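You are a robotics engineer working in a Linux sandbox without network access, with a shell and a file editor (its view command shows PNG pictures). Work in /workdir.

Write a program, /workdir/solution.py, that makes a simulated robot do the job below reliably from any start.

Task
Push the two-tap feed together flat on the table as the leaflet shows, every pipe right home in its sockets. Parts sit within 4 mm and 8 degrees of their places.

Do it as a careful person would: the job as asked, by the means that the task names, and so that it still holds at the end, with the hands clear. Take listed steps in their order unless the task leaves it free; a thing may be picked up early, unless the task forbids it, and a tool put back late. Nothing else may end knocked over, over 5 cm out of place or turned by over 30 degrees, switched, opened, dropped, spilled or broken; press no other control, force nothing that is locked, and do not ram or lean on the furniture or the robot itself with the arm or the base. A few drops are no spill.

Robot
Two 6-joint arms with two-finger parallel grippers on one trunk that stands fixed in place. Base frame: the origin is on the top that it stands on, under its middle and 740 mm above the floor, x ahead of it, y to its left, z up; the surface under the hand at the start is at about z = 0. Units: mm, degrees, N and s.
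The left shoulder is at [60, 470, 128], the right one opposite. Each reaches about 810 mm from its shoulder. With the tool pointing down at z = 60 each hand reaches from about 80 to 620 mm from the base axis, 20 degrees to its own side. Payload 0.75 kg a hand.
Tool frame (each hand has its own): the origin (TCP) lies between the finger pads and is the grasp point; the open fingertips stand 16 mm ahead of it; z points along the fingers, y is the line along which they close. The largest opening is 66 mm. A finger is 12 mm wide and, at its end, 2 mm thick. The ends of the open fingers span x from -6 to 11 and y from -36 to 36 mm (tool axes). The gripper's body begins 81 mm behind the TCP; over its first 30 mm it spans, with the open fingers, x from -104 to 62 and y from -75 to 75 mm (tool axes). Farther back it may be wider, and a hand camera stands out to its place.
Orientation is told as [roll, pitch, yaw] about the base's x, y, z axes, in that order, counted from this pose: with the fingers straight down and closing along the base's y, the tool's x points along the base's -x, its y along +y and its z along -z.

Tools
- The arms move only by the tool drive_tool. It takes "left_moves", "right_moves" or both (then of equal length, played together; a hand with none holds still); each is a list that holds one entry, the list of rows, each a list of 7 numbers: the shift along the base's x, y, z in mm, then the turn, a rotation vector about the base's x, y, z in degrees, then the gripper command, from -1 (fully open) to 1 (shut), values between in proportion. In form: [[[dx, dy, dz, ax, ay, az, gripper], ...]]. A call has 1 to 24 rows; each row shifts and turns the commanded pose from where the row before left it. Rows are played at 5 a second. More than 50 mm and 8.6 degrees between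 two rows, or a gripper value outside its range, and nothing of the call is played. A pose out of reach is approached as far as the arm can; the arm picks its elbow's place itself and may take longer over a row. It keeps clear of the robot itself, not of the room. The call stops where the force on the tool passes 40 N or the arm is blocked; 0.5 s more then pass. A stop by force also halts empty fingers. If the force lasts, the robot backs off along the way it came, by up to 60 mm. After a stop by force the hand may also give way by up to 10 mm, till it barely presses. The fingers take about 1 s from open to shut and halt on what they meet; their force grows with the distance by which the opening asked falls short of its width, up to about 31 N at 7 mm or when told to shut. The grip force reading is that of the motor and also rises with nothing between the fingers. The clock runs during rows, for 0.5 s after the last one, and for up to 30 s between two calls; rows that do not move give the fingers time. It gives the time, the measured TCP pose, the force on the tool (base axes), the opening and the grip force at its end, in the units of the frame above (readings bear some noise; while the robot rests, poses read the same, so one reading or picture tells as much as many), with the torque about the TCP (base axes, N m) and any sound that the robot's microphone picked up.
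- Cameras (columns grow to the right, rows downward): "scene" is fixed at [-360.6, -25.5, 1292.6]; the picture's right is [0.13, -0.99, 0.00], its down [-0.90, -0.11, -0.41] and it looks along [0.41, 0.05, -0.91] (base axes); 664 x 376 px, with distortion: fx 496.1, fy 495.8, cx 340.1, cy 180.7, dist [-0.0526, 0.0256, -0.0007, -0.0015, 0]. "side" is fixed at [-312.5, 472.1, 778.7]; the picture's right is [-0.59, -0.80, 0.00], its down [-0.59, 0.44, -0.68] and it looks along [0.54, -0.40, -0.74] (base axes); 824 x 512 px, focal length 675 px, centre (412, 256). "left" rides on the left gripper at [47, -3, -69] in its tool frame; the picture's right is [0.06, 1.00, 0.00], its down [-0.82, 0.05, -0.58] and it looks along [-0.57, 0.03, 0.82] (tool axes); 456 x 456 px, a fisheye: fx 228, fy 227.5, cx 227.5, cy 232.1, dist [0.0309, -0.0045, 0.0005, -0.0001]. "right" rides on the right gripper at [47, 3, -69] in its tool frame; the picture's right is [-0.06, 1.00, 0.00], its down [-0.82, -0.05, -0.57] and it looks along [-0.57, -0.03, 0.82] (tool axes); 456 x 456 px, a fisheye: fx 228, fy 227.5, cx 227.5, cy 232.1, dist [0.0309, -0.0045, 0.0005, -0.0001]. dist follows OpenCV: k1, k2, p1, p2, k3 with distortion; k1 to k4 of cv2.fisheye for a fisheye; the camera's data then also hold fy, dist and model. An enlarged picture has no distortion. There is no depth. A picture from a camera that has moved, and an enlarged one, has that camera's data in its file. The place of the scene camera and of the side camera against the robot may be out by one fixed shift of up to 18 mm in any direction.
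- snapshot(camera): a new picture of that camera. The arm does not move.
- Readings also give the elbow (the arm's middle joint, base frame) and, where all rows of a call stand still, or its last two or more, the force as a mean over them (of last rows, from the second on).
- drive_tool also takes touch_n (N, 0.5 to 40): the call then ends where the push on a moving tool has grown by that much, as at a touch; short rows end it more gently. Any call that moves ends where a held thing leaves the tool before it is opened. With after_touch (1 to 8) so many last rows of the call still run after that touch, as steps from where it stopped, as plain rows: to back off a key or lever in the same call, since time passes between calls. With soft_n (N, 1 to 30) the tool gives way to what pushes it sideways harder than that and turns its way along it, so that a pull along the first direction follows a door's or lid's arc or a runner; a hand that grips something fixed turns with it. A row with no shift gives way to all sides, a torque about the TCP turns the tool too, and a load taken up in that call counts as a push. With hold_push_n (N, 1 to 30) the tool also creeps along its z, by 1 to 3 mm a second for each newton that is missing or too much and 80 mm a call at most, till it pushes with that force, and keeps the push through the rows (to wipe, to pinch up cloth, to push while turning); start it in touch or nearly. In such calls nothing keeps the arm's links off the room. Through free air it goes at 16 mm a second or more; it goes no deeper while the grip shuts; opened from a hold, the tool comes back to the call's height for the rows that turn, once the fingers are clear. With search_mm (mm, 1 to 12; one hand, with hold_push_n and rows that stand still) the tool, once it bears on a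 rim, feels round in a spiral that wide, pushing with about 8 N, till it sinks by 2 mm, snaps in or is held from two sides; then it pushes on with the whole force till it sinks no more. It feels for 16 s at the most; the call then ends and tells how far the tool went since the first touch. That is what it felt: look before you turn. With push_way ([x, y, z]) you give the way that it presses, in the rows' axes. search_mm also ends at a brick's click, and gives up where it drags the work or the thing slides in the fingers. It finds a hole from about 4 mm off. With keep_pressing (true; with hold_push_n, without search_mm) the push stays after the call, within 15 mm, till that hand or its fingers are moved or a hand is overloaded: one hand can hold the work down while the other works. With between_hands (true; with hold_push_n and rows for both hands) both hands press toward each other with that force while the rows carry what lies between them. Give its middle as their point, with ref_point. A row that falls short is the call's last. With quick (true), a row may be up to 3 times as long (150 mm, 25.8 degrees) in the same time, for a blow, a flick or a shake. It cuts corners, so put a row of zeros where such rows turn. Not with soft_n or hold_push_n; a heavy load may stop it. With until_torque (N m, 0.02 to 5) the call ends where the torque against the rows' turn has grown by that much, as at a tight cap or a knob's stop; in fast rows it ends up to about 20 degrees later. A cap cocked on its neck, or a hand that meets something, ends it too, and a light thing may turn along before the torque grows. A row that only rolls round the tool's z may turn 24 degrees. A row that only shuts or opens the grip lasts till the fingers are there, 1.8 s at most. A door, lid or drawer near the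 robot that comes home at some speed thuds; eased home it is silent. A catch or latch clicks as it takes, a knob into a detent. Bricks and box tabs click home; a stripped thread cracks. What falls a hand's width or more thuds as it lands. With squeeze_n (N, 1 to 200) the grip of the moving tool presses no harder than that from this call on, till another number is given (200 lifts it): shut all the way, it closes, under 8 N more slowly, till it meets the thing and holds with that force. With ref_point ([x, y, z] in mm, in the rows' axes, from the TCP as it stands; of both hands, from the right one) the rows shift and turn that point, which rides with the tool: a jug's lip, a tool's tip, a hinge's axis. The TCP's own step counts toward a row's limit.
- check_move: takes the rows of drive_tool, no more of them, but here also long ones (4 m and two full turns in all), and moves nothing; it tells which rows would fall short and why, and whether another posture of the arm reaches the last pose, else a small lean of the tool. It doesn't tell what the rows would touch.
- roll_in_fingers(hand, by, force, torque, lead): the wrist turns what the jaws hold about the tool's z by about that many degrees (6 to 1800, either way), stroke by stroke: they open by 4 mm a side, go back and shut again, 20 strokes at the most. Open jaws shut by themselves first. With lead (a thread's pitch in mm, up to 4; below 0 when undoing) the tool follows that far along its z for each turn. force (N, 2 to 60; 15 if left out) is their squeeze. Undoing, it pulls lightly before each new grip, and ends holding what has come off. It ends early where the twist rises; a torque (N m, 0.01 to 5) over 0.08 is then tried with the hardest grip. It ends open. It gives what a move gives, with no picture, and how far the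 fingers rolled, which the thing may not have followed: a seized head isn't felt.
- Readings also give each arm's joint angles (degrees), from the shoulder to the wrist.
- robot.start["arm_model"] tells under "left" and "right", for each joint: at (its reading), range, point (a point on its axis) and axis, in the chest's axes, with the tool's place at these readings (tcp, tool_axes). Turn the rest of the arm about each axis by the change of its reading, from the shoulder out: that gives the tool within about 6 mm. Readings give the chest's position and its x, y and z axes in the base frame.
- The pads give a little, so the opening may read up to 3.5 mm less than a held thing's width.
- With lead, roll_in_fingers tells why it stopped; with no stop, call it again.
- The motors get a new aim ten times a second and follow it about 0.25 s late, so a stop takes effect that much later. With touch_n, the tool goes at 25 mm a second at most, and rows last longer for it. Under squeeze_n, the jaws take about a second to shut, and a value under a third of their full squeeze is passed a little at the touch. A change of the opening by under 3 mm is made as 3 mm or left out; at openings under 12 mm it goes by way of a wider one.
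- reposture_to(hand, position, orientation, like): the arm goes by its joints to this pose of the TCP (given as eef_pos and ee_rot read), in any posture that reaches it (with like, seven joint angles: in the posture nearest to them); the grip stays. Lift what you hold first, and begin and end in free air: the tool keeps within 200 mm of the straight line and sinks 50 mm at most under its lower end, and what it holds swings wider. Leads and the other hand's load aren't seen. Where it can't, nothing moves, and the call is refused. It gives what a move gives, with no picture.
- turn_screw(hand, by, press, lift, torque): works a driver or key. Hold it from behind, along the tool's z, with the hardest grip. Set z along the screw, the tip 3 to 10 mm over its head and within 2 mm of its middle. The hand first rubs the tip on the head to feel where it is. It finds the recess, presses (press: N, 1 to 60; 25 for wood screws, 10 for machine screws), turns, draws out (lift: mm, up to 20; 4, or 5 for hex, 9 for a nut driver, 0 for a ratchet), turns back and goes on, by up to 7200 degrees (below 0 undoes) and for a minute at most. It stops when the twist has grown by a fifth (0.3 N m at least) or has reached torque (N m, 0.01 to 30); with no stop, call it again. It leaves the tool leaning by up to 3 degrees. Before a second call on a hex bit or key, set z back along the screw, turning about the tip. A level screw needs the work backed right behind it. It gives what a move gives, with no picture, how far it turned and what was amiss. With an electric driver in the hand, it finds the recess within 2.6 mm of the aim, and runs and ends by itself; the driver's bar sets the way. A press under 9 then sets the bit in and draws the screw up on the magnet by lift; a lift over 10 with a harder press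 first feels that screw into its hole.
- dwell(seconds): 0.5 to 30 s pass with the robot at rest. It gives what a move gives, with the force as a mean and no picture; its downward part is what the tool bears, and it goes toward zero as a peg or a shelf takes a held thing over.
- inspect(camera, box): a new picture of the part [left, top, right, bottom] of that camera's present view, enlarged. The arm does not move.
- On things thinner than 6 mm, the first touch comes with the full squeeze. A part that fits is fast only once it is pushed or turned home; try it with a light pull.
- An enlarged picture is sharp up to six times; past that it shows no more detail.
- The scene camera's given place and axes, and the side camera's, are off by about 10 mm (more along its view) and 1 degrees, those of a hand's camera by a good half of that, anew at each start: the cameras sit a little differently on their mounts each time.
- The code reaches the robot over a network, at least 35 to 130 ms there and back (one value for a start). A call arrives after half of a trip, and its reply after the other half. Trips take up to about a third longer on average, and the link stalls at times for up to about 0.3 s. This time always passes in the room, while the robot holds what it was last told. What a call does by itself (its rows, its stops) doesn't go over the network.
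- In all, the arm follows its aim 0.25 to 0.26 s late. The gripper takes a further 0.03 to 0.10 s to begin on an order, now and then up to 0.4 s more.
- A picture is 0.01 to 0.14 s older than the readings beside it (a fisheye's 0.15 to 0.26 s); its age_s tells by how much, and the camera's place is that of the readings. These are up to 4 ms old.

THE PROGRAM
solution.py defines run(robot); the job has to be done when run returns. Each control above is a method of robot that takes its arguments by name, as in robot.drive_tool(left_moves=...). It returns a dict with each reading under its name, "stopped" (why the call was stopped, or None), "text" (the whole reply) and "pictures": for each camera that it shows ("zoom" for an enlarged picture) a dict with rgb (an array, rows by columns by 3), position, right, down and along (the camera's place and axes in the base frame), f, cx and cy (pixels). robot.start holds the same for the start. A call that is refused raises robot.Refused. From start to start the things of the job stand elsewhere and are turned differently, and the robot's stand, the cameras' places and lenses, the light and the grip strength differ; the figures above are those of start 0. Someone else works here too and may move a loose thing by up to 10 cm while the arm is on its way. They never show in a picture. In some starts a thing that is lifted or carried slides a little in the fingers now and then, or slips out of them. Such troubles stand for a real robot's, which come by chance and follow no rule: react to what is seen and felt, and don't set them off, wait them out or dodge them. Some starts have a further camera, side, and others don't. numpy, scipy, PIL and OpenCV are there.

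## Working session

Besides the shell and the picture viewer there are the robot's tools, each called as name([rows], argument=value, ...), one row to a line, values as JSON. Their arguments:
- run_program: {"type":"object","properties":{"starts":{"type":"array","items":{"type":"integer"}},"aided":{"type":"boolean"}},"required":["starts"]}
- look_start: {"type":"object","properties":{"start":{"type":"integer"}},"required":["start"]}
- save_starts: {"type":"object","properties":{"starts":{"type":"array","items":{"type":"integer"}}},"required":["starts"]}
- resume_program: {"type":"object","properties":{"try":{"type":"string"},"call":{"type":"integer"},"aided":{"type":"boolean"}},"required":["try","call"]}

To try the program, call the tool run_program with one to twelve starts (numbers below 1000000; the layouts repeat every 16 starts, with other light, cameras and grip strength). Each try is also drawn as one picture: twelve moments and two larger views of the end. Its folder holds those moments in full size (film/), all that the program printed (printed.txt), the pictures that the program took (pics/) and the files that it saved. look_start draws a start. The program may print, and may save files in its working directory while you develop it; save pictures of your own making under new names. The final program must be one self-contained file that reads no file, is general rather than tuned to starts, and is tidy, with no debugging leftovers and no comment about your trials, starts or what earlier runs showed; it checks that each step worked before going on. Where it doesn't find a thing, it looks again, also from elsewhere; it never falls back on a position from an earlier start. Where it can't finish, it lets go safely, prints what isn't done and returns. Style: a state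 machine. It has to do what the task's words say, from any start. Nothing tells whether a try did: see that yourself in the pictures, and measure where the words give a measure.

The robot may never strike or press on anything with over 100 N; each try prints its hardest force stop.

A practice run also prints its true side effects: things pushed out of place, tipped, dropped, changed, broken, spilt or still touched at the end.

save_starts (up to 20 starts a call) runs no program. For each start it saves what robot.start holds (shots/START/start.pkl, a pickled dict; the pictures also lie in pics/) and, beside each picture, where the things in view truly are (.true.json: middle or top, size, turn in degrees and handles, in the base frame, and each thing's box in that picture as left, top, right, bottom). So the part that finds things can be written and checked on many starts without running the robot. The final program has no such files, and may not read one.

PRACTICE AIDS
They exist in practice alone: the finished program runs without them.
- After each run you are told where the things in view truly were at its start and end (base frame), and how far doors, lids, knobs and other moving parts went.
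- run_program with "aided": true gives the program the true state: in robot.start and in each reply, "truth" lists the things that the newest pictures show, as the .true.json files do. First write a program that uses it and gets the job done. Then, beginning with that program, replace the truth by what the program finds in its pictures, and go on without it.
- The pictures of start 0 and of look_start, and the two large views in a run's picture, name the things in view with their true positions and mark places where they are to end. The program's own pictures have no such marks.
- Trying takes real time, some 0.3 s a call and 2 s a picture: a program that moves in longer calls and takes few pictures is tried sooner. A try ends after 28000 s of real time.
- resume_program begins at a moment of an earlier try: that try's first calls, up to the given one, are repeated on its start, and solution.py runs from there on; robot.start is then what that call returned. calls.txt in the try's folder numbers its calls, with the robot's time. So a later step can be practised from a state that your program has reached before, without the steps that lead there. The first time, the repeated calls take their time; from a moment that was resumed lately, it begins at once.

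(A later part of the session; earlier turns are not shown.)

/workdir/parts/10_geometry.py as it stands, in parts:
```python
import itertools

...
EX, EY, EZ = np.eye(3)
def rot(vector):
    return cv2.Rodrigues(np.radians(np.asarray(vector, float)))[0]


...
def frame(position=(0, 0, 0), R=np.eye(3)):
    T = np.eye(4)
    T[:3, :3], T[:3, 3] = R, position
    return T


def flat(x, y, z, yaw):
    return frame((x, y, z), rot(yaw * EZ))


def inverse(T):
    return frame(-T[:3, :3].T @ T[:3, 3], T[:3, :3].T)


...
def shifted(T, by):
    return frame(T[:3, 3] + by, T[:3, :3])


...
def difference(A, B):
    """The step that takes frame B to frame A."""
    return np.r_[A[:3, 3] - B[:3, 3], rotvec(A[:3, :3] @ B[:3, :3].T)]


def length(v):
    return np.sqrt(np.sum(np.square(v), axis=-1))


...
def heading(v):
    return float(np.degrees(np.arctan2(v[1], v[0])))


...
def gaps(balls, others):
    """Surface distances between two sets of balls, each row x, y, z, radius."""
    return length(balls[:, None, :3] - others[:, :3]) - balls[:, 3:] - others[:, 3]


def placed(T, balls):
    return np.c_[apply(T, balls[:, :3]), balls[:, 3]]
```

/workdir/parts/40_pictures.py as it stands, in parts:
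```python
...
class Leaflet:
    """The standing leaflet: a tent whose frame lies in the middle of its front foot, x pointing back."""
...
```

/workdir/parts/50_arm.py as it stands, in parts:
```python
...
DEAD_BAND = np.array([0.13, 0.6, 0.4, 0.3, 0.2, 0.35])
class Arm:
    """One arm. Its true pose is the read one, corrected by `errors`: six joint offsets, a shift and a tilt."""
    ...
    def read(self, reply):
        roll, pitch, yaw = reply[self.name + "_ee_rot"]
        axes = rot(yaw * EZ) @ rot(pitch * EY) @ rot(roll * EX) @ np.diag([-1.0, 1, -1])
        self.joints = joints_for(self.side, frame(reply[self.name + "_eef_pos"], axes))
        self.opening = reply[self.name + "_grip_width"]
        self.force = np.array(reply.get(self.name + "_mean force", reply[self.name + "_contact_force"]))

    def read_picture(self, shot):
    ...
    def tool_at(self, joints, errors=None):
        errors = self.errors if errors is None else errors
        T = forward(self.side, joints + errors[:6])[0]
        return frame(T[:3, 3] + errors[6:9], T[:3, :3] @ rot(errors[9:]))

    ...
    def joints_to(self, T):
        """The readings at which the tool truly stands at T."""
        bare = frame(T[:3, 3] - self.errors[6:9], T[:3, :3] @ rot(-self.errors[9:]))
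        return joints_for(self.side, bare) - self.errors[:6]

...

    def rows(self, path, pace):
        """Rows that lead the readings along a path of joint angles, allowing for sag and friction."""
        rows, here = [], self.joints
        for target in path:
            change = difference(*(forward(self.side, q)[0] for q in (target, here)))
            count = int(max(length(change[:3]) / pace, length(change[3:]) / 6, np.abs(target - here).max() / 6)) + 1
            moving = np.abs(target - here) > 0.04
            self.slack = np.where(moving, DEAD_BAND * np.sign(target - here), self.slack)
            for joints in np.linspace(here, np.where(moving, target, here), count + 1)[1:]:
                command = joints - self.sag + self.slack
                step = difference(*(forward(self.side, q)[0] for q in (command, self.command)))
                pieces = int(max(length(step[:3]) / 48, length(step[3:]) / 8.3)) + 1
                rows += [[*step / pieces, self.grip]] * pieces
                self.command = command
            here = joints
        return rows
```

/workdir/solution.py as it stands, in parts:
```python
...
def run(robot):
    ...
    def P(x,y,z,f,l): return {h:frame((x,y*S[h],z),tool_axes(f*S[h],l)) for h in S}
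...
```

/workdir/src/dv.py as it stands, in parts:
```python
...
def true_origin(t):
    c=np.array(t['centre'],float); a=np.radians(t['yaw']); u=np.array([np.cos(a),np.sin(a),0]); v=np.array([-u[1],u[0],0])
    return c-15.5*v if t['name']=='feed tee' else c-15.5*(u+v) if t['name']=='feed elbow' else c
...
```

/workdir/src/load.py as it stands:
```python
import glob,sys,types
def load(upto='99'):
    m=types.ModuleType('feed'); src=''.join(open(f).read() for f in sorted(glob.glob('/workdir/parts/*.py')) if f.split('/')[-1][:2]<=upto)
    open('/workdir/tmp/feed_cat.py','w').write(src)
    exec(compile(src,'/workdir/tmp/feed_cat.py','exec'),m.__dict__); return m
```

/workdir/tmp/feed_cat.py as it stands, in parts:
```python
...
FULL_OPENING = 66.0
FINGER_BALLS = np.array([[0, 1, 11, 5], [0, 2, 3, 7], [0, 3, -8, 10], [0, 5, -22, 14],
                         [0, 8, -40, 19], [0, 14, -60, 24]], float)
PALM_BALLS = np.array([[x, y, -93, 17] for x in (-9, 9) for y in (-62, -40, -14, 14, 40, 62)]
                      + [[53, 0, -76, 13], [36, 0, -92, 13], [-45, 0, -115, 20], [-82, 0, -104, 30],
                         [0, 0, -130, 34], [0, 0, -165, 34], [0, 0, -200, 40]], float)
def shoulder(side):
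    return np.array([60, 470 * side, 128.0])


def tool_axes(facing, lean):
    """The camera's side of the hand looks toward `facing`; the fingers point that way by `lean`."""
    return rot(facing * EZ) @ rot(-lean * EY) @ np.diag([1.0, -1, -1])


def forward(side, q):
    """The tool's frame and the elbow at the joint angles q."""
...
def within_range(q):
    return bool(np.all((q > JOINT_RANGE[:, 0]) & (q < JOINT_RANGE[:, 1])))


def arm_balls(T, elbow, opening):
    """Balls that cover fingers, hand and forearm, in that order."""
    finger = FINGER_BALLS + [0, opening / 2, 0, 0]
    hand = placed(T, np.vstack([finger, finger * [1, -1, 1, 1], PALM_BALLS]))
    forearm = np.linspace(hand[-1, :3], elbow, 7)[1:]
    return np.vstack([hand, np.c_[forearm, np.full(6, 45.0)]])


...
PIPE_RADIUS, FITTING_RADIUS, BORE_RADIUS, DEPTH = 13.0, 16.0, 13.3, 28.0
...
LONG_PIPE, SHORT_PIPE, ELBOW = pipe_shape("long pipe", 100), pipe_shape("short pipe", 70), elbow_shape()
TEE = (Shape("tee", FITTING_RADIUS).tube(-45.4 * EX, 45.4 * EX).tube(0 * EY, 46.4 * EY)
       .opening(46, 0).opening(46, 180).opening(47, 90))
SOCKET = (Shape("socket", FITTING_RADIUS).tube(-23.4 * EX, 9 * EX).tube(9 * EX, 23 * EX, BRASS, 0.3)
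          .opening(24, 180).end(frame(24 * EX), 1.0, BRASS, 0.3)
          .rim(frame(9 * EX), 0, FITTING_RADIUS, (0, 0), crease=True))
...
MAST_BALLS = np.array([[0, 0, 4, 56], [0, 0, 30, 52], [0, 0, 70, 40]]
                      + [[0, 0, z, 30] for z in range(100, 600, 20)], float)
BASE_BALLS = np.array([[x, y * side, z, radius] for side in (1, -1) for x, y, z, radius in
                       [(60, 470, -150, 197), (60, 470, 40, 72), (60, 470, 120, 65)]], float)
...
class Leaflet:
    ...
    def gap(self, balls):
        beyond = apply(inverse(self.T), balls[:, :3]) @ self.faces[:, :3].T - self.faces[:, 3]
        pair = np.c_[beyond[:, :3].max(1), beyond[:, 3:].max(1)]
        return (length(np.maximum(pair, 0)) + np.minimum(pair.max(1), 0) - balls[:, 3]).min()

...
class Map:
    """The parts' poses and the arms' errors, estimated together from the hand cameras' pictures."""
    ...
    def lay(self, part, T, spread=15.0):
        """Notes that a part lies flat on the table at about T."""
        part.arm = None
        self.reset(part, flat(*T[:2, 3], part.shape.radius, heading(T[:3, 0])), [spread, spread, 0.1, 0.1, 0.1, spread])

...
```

View /workdir/tmp/a.png

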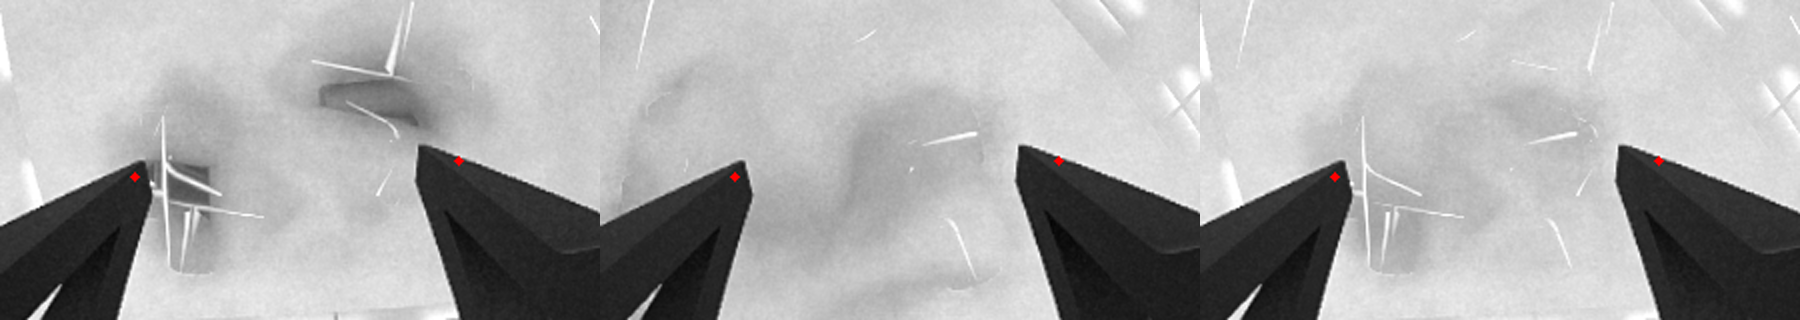

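```bash
cd /workdir; python - <<'EOF'
p='parts/50_arm.py'; s=open(p).read()
a=s.index("    def rows(self, path, pace):")
s=s[:a]+'''    def open_to(self, opening):
        self.grip = 1 - 2 * opening / FULL_OPENING

    def still(self):
        return [0.0] * 6 + [self.grip]

    def rows(self, path, pace):
        """Rows that lead the readings along a path of joint angles, allowing for sag and friction."""
        rows, here = [], self.joints
        for target in path:
            change = difference(*(forward(self.side, q)[0] for q in (target, here)))
            count = int(max(length(change[:3]) / pace, length(change[3:]) / 7, np.abs(target - here).max() / 7)) + 1
            moving = np.abs(target - here) > 0.04
            self.slack = np.where(moving, DEAD_BAND * np.sign(target - here), self.slack)
            for here in np.linspace(here, np.where(moving, target, here), count + 1)[1:]:
                command = here - self.sag + self.slack
                step = difference(*(forward(self.side, q)[0] for q in (command, self.command)))
                pieces = int(max(length(step[:3]) / 48, length(step[3:]) / 8.3)) + 1
                rows += [(step / pieces).tolist() + [self.grip]] * pieces
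                self.command = command
            rows.append(self.still())
        return rows

    def note_sag(self):
        self.sag = self.joints - self.command + self.slack


'''
s=s.replace('''        self.force = np.array(reply.get(self.name + "_mean force", reply[self.name + "_contact_force"]))\n''','')
open(p,'w').write(s)
EOF
cat > parts/70_planning.py <<'EOF'
# ---------------------------------------------------------------- planning

HOVER, LEAD_IN, TRAVEL_ROOM = 65.0, 12.0, 15.0
FIXED_BALLS = np.vstack([MAST_BALLS, BASE_BALLS]) + [0, 0, 0, 6]
FINGERS = 2 * len(FINGER_BALLS)


class Setback(Exception):
    """Something did not go as planned; the job goes on from what is then seen."""


def above(T, distance=HOVER):
    return T @ frame(-distance * EZ)


def resting(arm):
    return arm.joints_to(frame((230, 345 * arm.side, 175), tool_axes(-60 * arm.side, 10)))


class Grip:
    """An arm's hold across a part, `back` mm behind one of its ports; facing 0 looks out of that port."""

    def __init__(self, arm, shape, port, back, facing, lean=0, roll=0):
        self.arm, self.shape, self.port, self.opening = arm, shape, port, 2 * shape.radius + 20
        self.T = above(shape.ports[port] @ frame(-back * EX, rot(roll * EX) @ tool_axes(facing, lean)),
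                       21 - shape.radius)


def carrying_grips(arms, shape):
    """All ways to carry a part, the most upright first."""
    places = ([(0, length(shape.ports[0][:3, 3]))] if shape.is_pipe or shape is SOCKET
              else [(port, 15) for port in range(len(shape.ports))])
    tilts = [(0, 0), (18, 0), (-15, 0), (0, 18), (0, -18), (18, 18), (18, -18), (30, 0), (0, 32), (0, -32)]
    return [Grip(arm, shape, port, back, facing, lean, roll)
            for lean, roll in tilts for port, back in places for facing in (0, 180) for arm in arms]


class Step:
    """One part of the leaflet: where it goes, against the tee's frame, and what is held while it goes on."""

    def __init__(self, name, shape, side=0, port=0, parent=None, parent_port=0, steady=None):
        self.name, self.shape, self.side, self.port = name, shape, side, port
        self.parent, self.parent_port, self.steady = parent, parent_port, steady
        self.place = np.eye(4) if parent is None else (
            parent.place @ parent.shape.ports[parent_port] @ flat(-DEPTH, 0, 0, 180) @ inverse(shape.ports[port]))
        self.part = self.joint = None

    def backed_off(self, distance):
        return shifted(self.place, -distance * (self.place @ self.shape.ports[self.port])[:3, 0])

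    def holds(self, arms):
        """Pairs of a grip that pushes the part on and a grip that steadies the feed, the best first."""
        back = 2 * length(self.shape.ports[0][:3, 3]) - 20 if self.shape.is_pipe else 11 if self.shape is ELBOW else 24
        for lean, other_lean, other_back in [(25, 25, 15), (25, 32, 9), (17, 32, 9), (10, 36, 7)]:
            for arm, other in (arms, arms[::-1]):
                if self.side * arm.side >= 0:
                    port = self.steady.port if self.steady.parent else int(other.side > 0)
                    yield (Grip(arm, self.shape, self.port, back, 0, lean),
                           Grip(other, self.steady.shape, port, other_back, 180, other_lean))


def leaflet_steps():
    sides = {"left": 1, "right": -1}
    tee = Step("tee", TEE)
    runs = [Step(f"{name} long pipe", LONG_PIPE, side, 0, tee, int(side > 0), tee) for name, side in sides.items()]
    elbows = [Step(f"{name} elbow", ELBOW, run.side, int(run.side > 0), run, 1, tee) for name, run in zip(sides, runs)]
    drops = [Step(f"{name} short pipe", SHORT_PIPE, elbow.side, 0, elbow, 1 - elbow.port, elbow)
             for name, elbow in zip(sides, elbows)]
    sockets = [Step(f"{name} socket", SOCKET, drop.side, 0, drop, 1, drop.parent) for name, drop in zip(sides, drops)]
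    return [tee, *runs, *elbows, *drops, *sockets, Step("branch pipe", SHORT_PIPE, 0, 0, tee, 2, tee)]


class Planner:
    """Finds grips, places and routes that keep clear of the robot, the leaflet and the parts."""

    def __init__(self, world):
        self.map, self.arms, self.random = world, world.arms, np.random.default_rng(0)
        self.table = None

    def other(self, arm):
        return self.arms[arm is self.arms[0]]

    def obstacles(self, arm, but=(), at_rest=False):
        other = self.other(arm)
        return np.vstack([FIXED_BALLS, other.balls(resting(other) if at_rest else None) + [0, 0, 0, 3]]
                         + [part.balls for part in self.map.known if part not in but and part.arm is not arm])

    def room(self, arm, joints, opening, obstacles, load=np.zeros((0, 4)), floor=-np.inf):
        """The distance to spare round an arm and its load."""
        if not within_range(joints):
            return -100.0
        balls = np.vstack([arm.balls(joints, opening), placed(arm.tool_at(joints), load)])
        heights = balls[:, 2] - balls[:, 3]
        return min(gaps(balls, obstacles).min(), heights.min() - floor,
                   heights[FINGERS:FINGERS + len(PALM_BALLS)].min() - 34,
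                   self.map.leaflet.gap(balls) - 12 if self.map.leaflet else np.inf)

    def can_take(self, grip, T, obstacles):
        return all(self.room(grip.arm, grip.arm.joints_to(above(T @ grip.T, height)), grip.opening, obstacles) > 1
                   for height in (0, HOVER, 15, 35))

    def route(self, arm, goal):
        """Joint angles that lead through free air to the joint angles `goal`."""
        obstacles, start = self.obstacles(arm), arm.joints
        load = placed(arm.held.local, arm.held.shape.balls) if arm.held else np.zeros((0, 4))
        opening = max(arm.opening, (1 - arm.grip) * FULL_OPENING / 2)
        ends = [(q, self.room(arm, q, opening, obstacles, load, 32)) for q in (start, goal)]

        def travel(a, b):
            return length((a - b) * [8, 8, 6, 3, 3, 2])

        def free(q):
            needed = min([TRAVEL_ROOM] + [room - 2 + 0.08 * travel(q, end) for end, room in ends])
            return self.room(arm, q, opening, obstacles, load, 32) > needed

        for attempt in range(600 if ends[1][1] > -8 else 0):
            spread, path = 15 + 0.25 * attempt, [goal]
            if attempt:
                offset = spread * (self.random.normal(size=3) * [1, 1, 0.4] + 0.8 * EZ)
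                shares = np.sort(self.random.uniform(-0.3, 1.3, 2)).clip(0, 1)
                path = [arm.joints_to(shifted(arm.tool_at(start + share * (goal - start)), offset))
                        for share in shares] + path
            if all(map(free, path)) and all(free(q) for a, b in zip([start] + path, path)
                                            for q in np.linspace(a, b, int(travel(a, b) / 20) + 2)[1:-1]):
                return path
        raise Setback(f"no free way for the {arm.name} arm")

    def hands_for(self, step, origin):
        """The room to spare and the two grips with which a step is best done."""
        options = []
        for grip, steady in step.holds(self.arms):
            holding = origin @ step.steady.place @ steady.T
            poses = [origin @ step.backed_off(distance) @ grip.T for distance in (-4, DEPTH + LEAD_IN)]
            rooms = []
            for T in (holding, above(holding)):
                joints = steady.arm.joints_to(T)
                others = np.vstack([FIXED_BALLS, steady.arm.balls(joints, steady.opening)])
                rooms += [self.room(steady.arm, joints, steady.opening, FIXED_BALLS)]
                rooms += [self.room(grip.arm, grip.arm.joints_to(pose), grip.opening, others)
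                          for pose in poses + [above(pose) for pose in poses]]
            options.append((min(rooms), grip, steady))
            if min(rooms) > 4:
                break
        return max(options, key=lambda option: option[0])

    def choose_origin(self, steps):
        """The place for the tee, on the table between the arms, that leaves the hands most room."""
        corners = [part.balls[:, :2] for part in self.map.known] + [BASE_BALLS[:, :2], MAST_BALLS[:1, :2]]
        self.table = cv2.convexHull(np.vstack(corners).astype(np.float32))

        def merit(origin):
            rooms = [min(self.hands_for(step, origin)[0], 8) for step in steps[1:]]
            return (sum(rooms) + 5 * min(rooms) - 0.05 * abs(origin[0, 3] - 150)
                    + min(0, self.on_table(origin[:2, 3])))

        return max((flat(x, 0, FITTING_RADIUS, -90) for x in range(110, 241, 10)), key=merit)

    def on_table(self, point):
        """How far a point lies within the area that is sure to be table."""
        return cv2.pointPolygonTest(self.table, (float(point[0]), float(point[1])), True)

    def zone(self, step, origin):
        """Balls that cover what a step's part and the fingers pass through."""
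        if step.parent is None:
            return placed(origin, step.shape.balls)
        _, grip, steady = self.hands_for(step, origin)
        places = [origin @ step.backed_off(distance) for distance in (0, DEPTH + LEAD_IN)]
        hands = [(grip, T) for T in places] + [(steady, origin @ step.steady.place)]
        return np.vstack([placed(T, step.shape.balls) for T in places]
                         + [arm_balls(T @ hold.T, T[:3, 3], hold.opening)[:FINGERS] for hold, T in hands])

    def fitting_grips(self, step, origin):
        """The grips with which a part can be brought to its place."""
        if step.parent is None:
            return [grip for grip in carrying_grips(self.arms, TEE)[:36]
                    if self.can_take(grip, origin, FIXED_BALLS)]
        grip = self.hands_for(step, origin)[1]
        turned = copy.copy(grip)
        turned.T, turned.port = flat(0, 0, 0, 180) @ grip.T, 1
        return [grip, turned] if step.shape.is_pipe else [grip]

    def first_fit(self, grips, part, T):
        """The first of the grips that can take the part if it lies at T."""
        obstacles = {arm: self.obstacles(arm, [part], at_rest=True) for arm in self.arms}
        return next((grip for grip in grips if self.can_take(grip, T, obstacles[grip.arm])), None)

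    def transfer(self, part, zone, near, next_grips=None):
        """A grip and a free place outside `zone` for a part, from where one of `next_grips` can take it."""
        obstacles = {arm: self.obstacles(arm, [part], at_rest=True) for arm in self.arms}
        grips = []
        for arm in self.arms:
            usable = (grip for grip in carrying_grips([arm], part.shape) if self.can_take(grip, part.T, obstacles[arm]))
            grips += list(itertools.islice(usable, 4))
        grips.sort(key=lambda grip: length(part.T[:3, 3] - shoulder(grip.arm.side)))
        taken = np.vstack([zone + [0, 0, 0, 20], FIXED_BALLS + [0, 0, 0, 25]]
                          + [other.balls + [0, 0, 0, 24] for other in self.map.known if other is not part])
        spots = [spot for spot in itertools.product(range(-100, 400, 20), range(-380, 381, 20))
                 if self.on_table(spot) > 12 and gaps(np.array([[*spot, 16, 13]]), taken).min() > 0]
        for spot in sorted(spots, key=lambda spot: length(near[:2] - spot)):
            for turn in sorted(range(-180, 180, 30), key=abs):
                T = flat(*spot, part.shape.radius, heading(part.T[:3, 0]) + turn)
                balls = placed(T, part.shape.balls)
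                if (gaps(balls, taken).min() < 0 or self.map.leaflet.gap(balls) < 45
                        or min(map(self.on_table, balls)) < -5):
                    continue
                if next_grips is None or any(self.can_take(grip, T, obstacles[grip.arm]) for grip in next_grips):
                    for grip in grips:
                        if self.can_take(grip, T, obstacles[grip.arm]):
                            return grip, T
        return None


EOF
sed -i 's/^import itertools/import copy\nimport itertools/' parts/10_geometry.py
cat > tmp/plan.py <<'EOF'
import sys,time,pickle,json,glob; sys.path.insert(0,'src')
import load; from dv import *
F=load.load('70')
def setup(n):
    st=pickle.load(open(f'shots/{n}/start.pkl','rb')); T=json.load(open(f'shots/{n}/pics/000_scene.true.json'))['things']
    for f in glob.glob(f'shots/{n}/pics/*.true.json'):
        for t in json.load(open(f))['things']:
            if not any(t['centre']==u['centre'] for u in T): T.append(t)
    arms=[F.Arm(h,i,st) for i,h in enumerate(('left','right'))]; M=F.Map(arms)
    for t in T:
        if 'leaflet' in t['name']:
            M.leaflet=F.Leaflet(F.flat(*t['centre'][:2],0,t['yaw']+90)@F.frame((-96.5,0,0)))
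        elif t['name'] in NAMES:
            p=[p for p in M.parts if p.shape.name==NAMES[t['name']] and p.local is None][0]
            M.lay(p,F.flat(*true_origin(t),t['yaw']+(0 if t['name'] in('feed tee','feed elbow') else 90)))
    return M,T
if __name__=='__main__':
  for n in map(int,sys.argv[1:]):
    M,T=setup(n); P=F.Planner(M); steps=F.leaflet_steps(); t0=time.time()
    o=P.choose_origin(steps); H=[P.hands_for(s,o) for s in steps[1:]]
    print(n,len(M.known),'leaf',M.leaflet.T[:2,3],'X0',o[0,3],'hull %.0f'%P.on_table(o[:2,3]),np.array([h[0] for h in H]),[int(round(np.degrees(np.arccos(-h[1].T[2,2])))) for h in H],'%.1fs'%(time.time()-t0),[(t['name'],t['centre'][:2]) for t in T if t['name'] not in NAMES and 'leaflet' not in t['name']][:0])
EOF
python tmp/plan.py $(seq 0 15)
```

```text
0 10 leaf [438.5  71.7] X0 150.0 hull 149 [16.1 16.1 16.1 16.1  3.8  3.8 16.1 16.1  3.7] [25, 25, 25, 25, 25, 25, 25, 25, 25] 1.6s []Traceback (most recent call last):
  File "/workdir/tmp/plan.py", line 21, in <module>
    print(n,len(M.known),'leaf',M.leaflet.T[:2,3],'X0',o[0,3],'hull %.0f'%P.on_table(o[:2,3]),np.array([h[0] for h in H]),[int(round(np.degrees(np.arccos(-h[1].T[2,2])))) for h in H],'%.1fs'%(time.time()-t0),[(t['name'],t['centre'][:2]) for t in T if t['name'] not in NAMES and 'leaflet' not in t['name']][:0])
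                                ^^^^^^^^^^^
AttributeError: 'NoneType' object has no attribute 'T'
```

```bash
cd /workdir; python - <<'EOF'
import json,glob
for n in range(16):
    T=[]
    for f in glob.glob(f'shots/{n}/pics/*.true.json'):
        for t in json.load(open(f))['things']:
            if not any(t['centre']==u['centre'] for u in T): T.append(t)
    P=[t for t in T if any(k in t['name'] for k in('pipe','feed elbow','feed tee','socket'))]
    print(n,len(P),[(t['name'][-12:],[int(x) for x in t['centre']],[int(x) for x in t['size']],int(t['yaw'])) for t in T if t not in P])
EOF
```

```text
0 10 [('folding rule', [538, 420, 17], [235, 17, 34], -78), ('feed leaflet', [535, 70, 133], [420, 193, 265], -91)]
1 10 []
2 10 [('feed leaflet', [524, -83, 133], [420, 193, 265], -95), ('folding rule', [538, 470, 17], [235, 17, 34], -78)]
3 10 [('feed leaflet', [521, 66, 133], [420, 193, 265], -91), ('folding rule', [538, 420, 17], [235, 17, 34], -78)]
4 10 []
5 10 []
6 10 [('feed leaflet', [503, -101, 133], [420, 193, 265], -80), ('folding rule', [538, 420, 17], [235, 17, 34], -78)]
7 10 [('feed leaflet', [522, -82, 133], [420, 193, 265], -84), ('folding rule', [538, 520, 17], [235, 17, 34], -78)]
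8 10 []
9 10 [('feed leaflet', [530, -1, 133], [420, 193, 265], -90), ('folding rule', [538, 420, 17], [235, 17, 34], -78)]
10 10 [('feed leaflet', [515, 164, 133], [420, 193, 265], -84), ('folding rule', [538, 520, 17], [235, 17, 34], -78)]
11 10 [('feed leaflet', [514, -25, 133], [420, 193, 265], -84), ('duct tape', [538, -550, 24], [115, 115, 48], -90)]
12 10 [('feed leaflet', [476, -49, 133], [420, 193, 265], -93), ('folding rule', [538, 420, 17], [235, 17, 34], -78)]
13 10 [('feed leaflet', [520, -135, 133], [420, 193, 265], -93), ('duct tape', [538, -550, 24], [115, 115, 48], -90)]
14 10 [('feed leaflet', [515, -95, 133], [420, 193, 265], -85), ('folding rule', [538, 420, 17], [235, 17, 34], -78)]
15 10 [('folding rule', [538, 420, 17], [235, 17, 34], -78), ('feed leaflet', [524, -64, 133], [420, 193, 265], -95)]
```

```bash
cd /workdir; ls runs | head -60; ls runs/013_start4; grep -rl "leaflet" runs --include=*.txt --include=*.json | grep -E "start(1|8)/" | head
```

```text
002_start15
003_start15
004_start15
005_start15
006_start15
007_start15
008_start15
009_start15
010_start15
011_start15
012_start15
013_start0
013_start11
013_start4
013_start5
calls.txt
film
film.png
pics
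printed.txt
rec.pkl
solution.py
```

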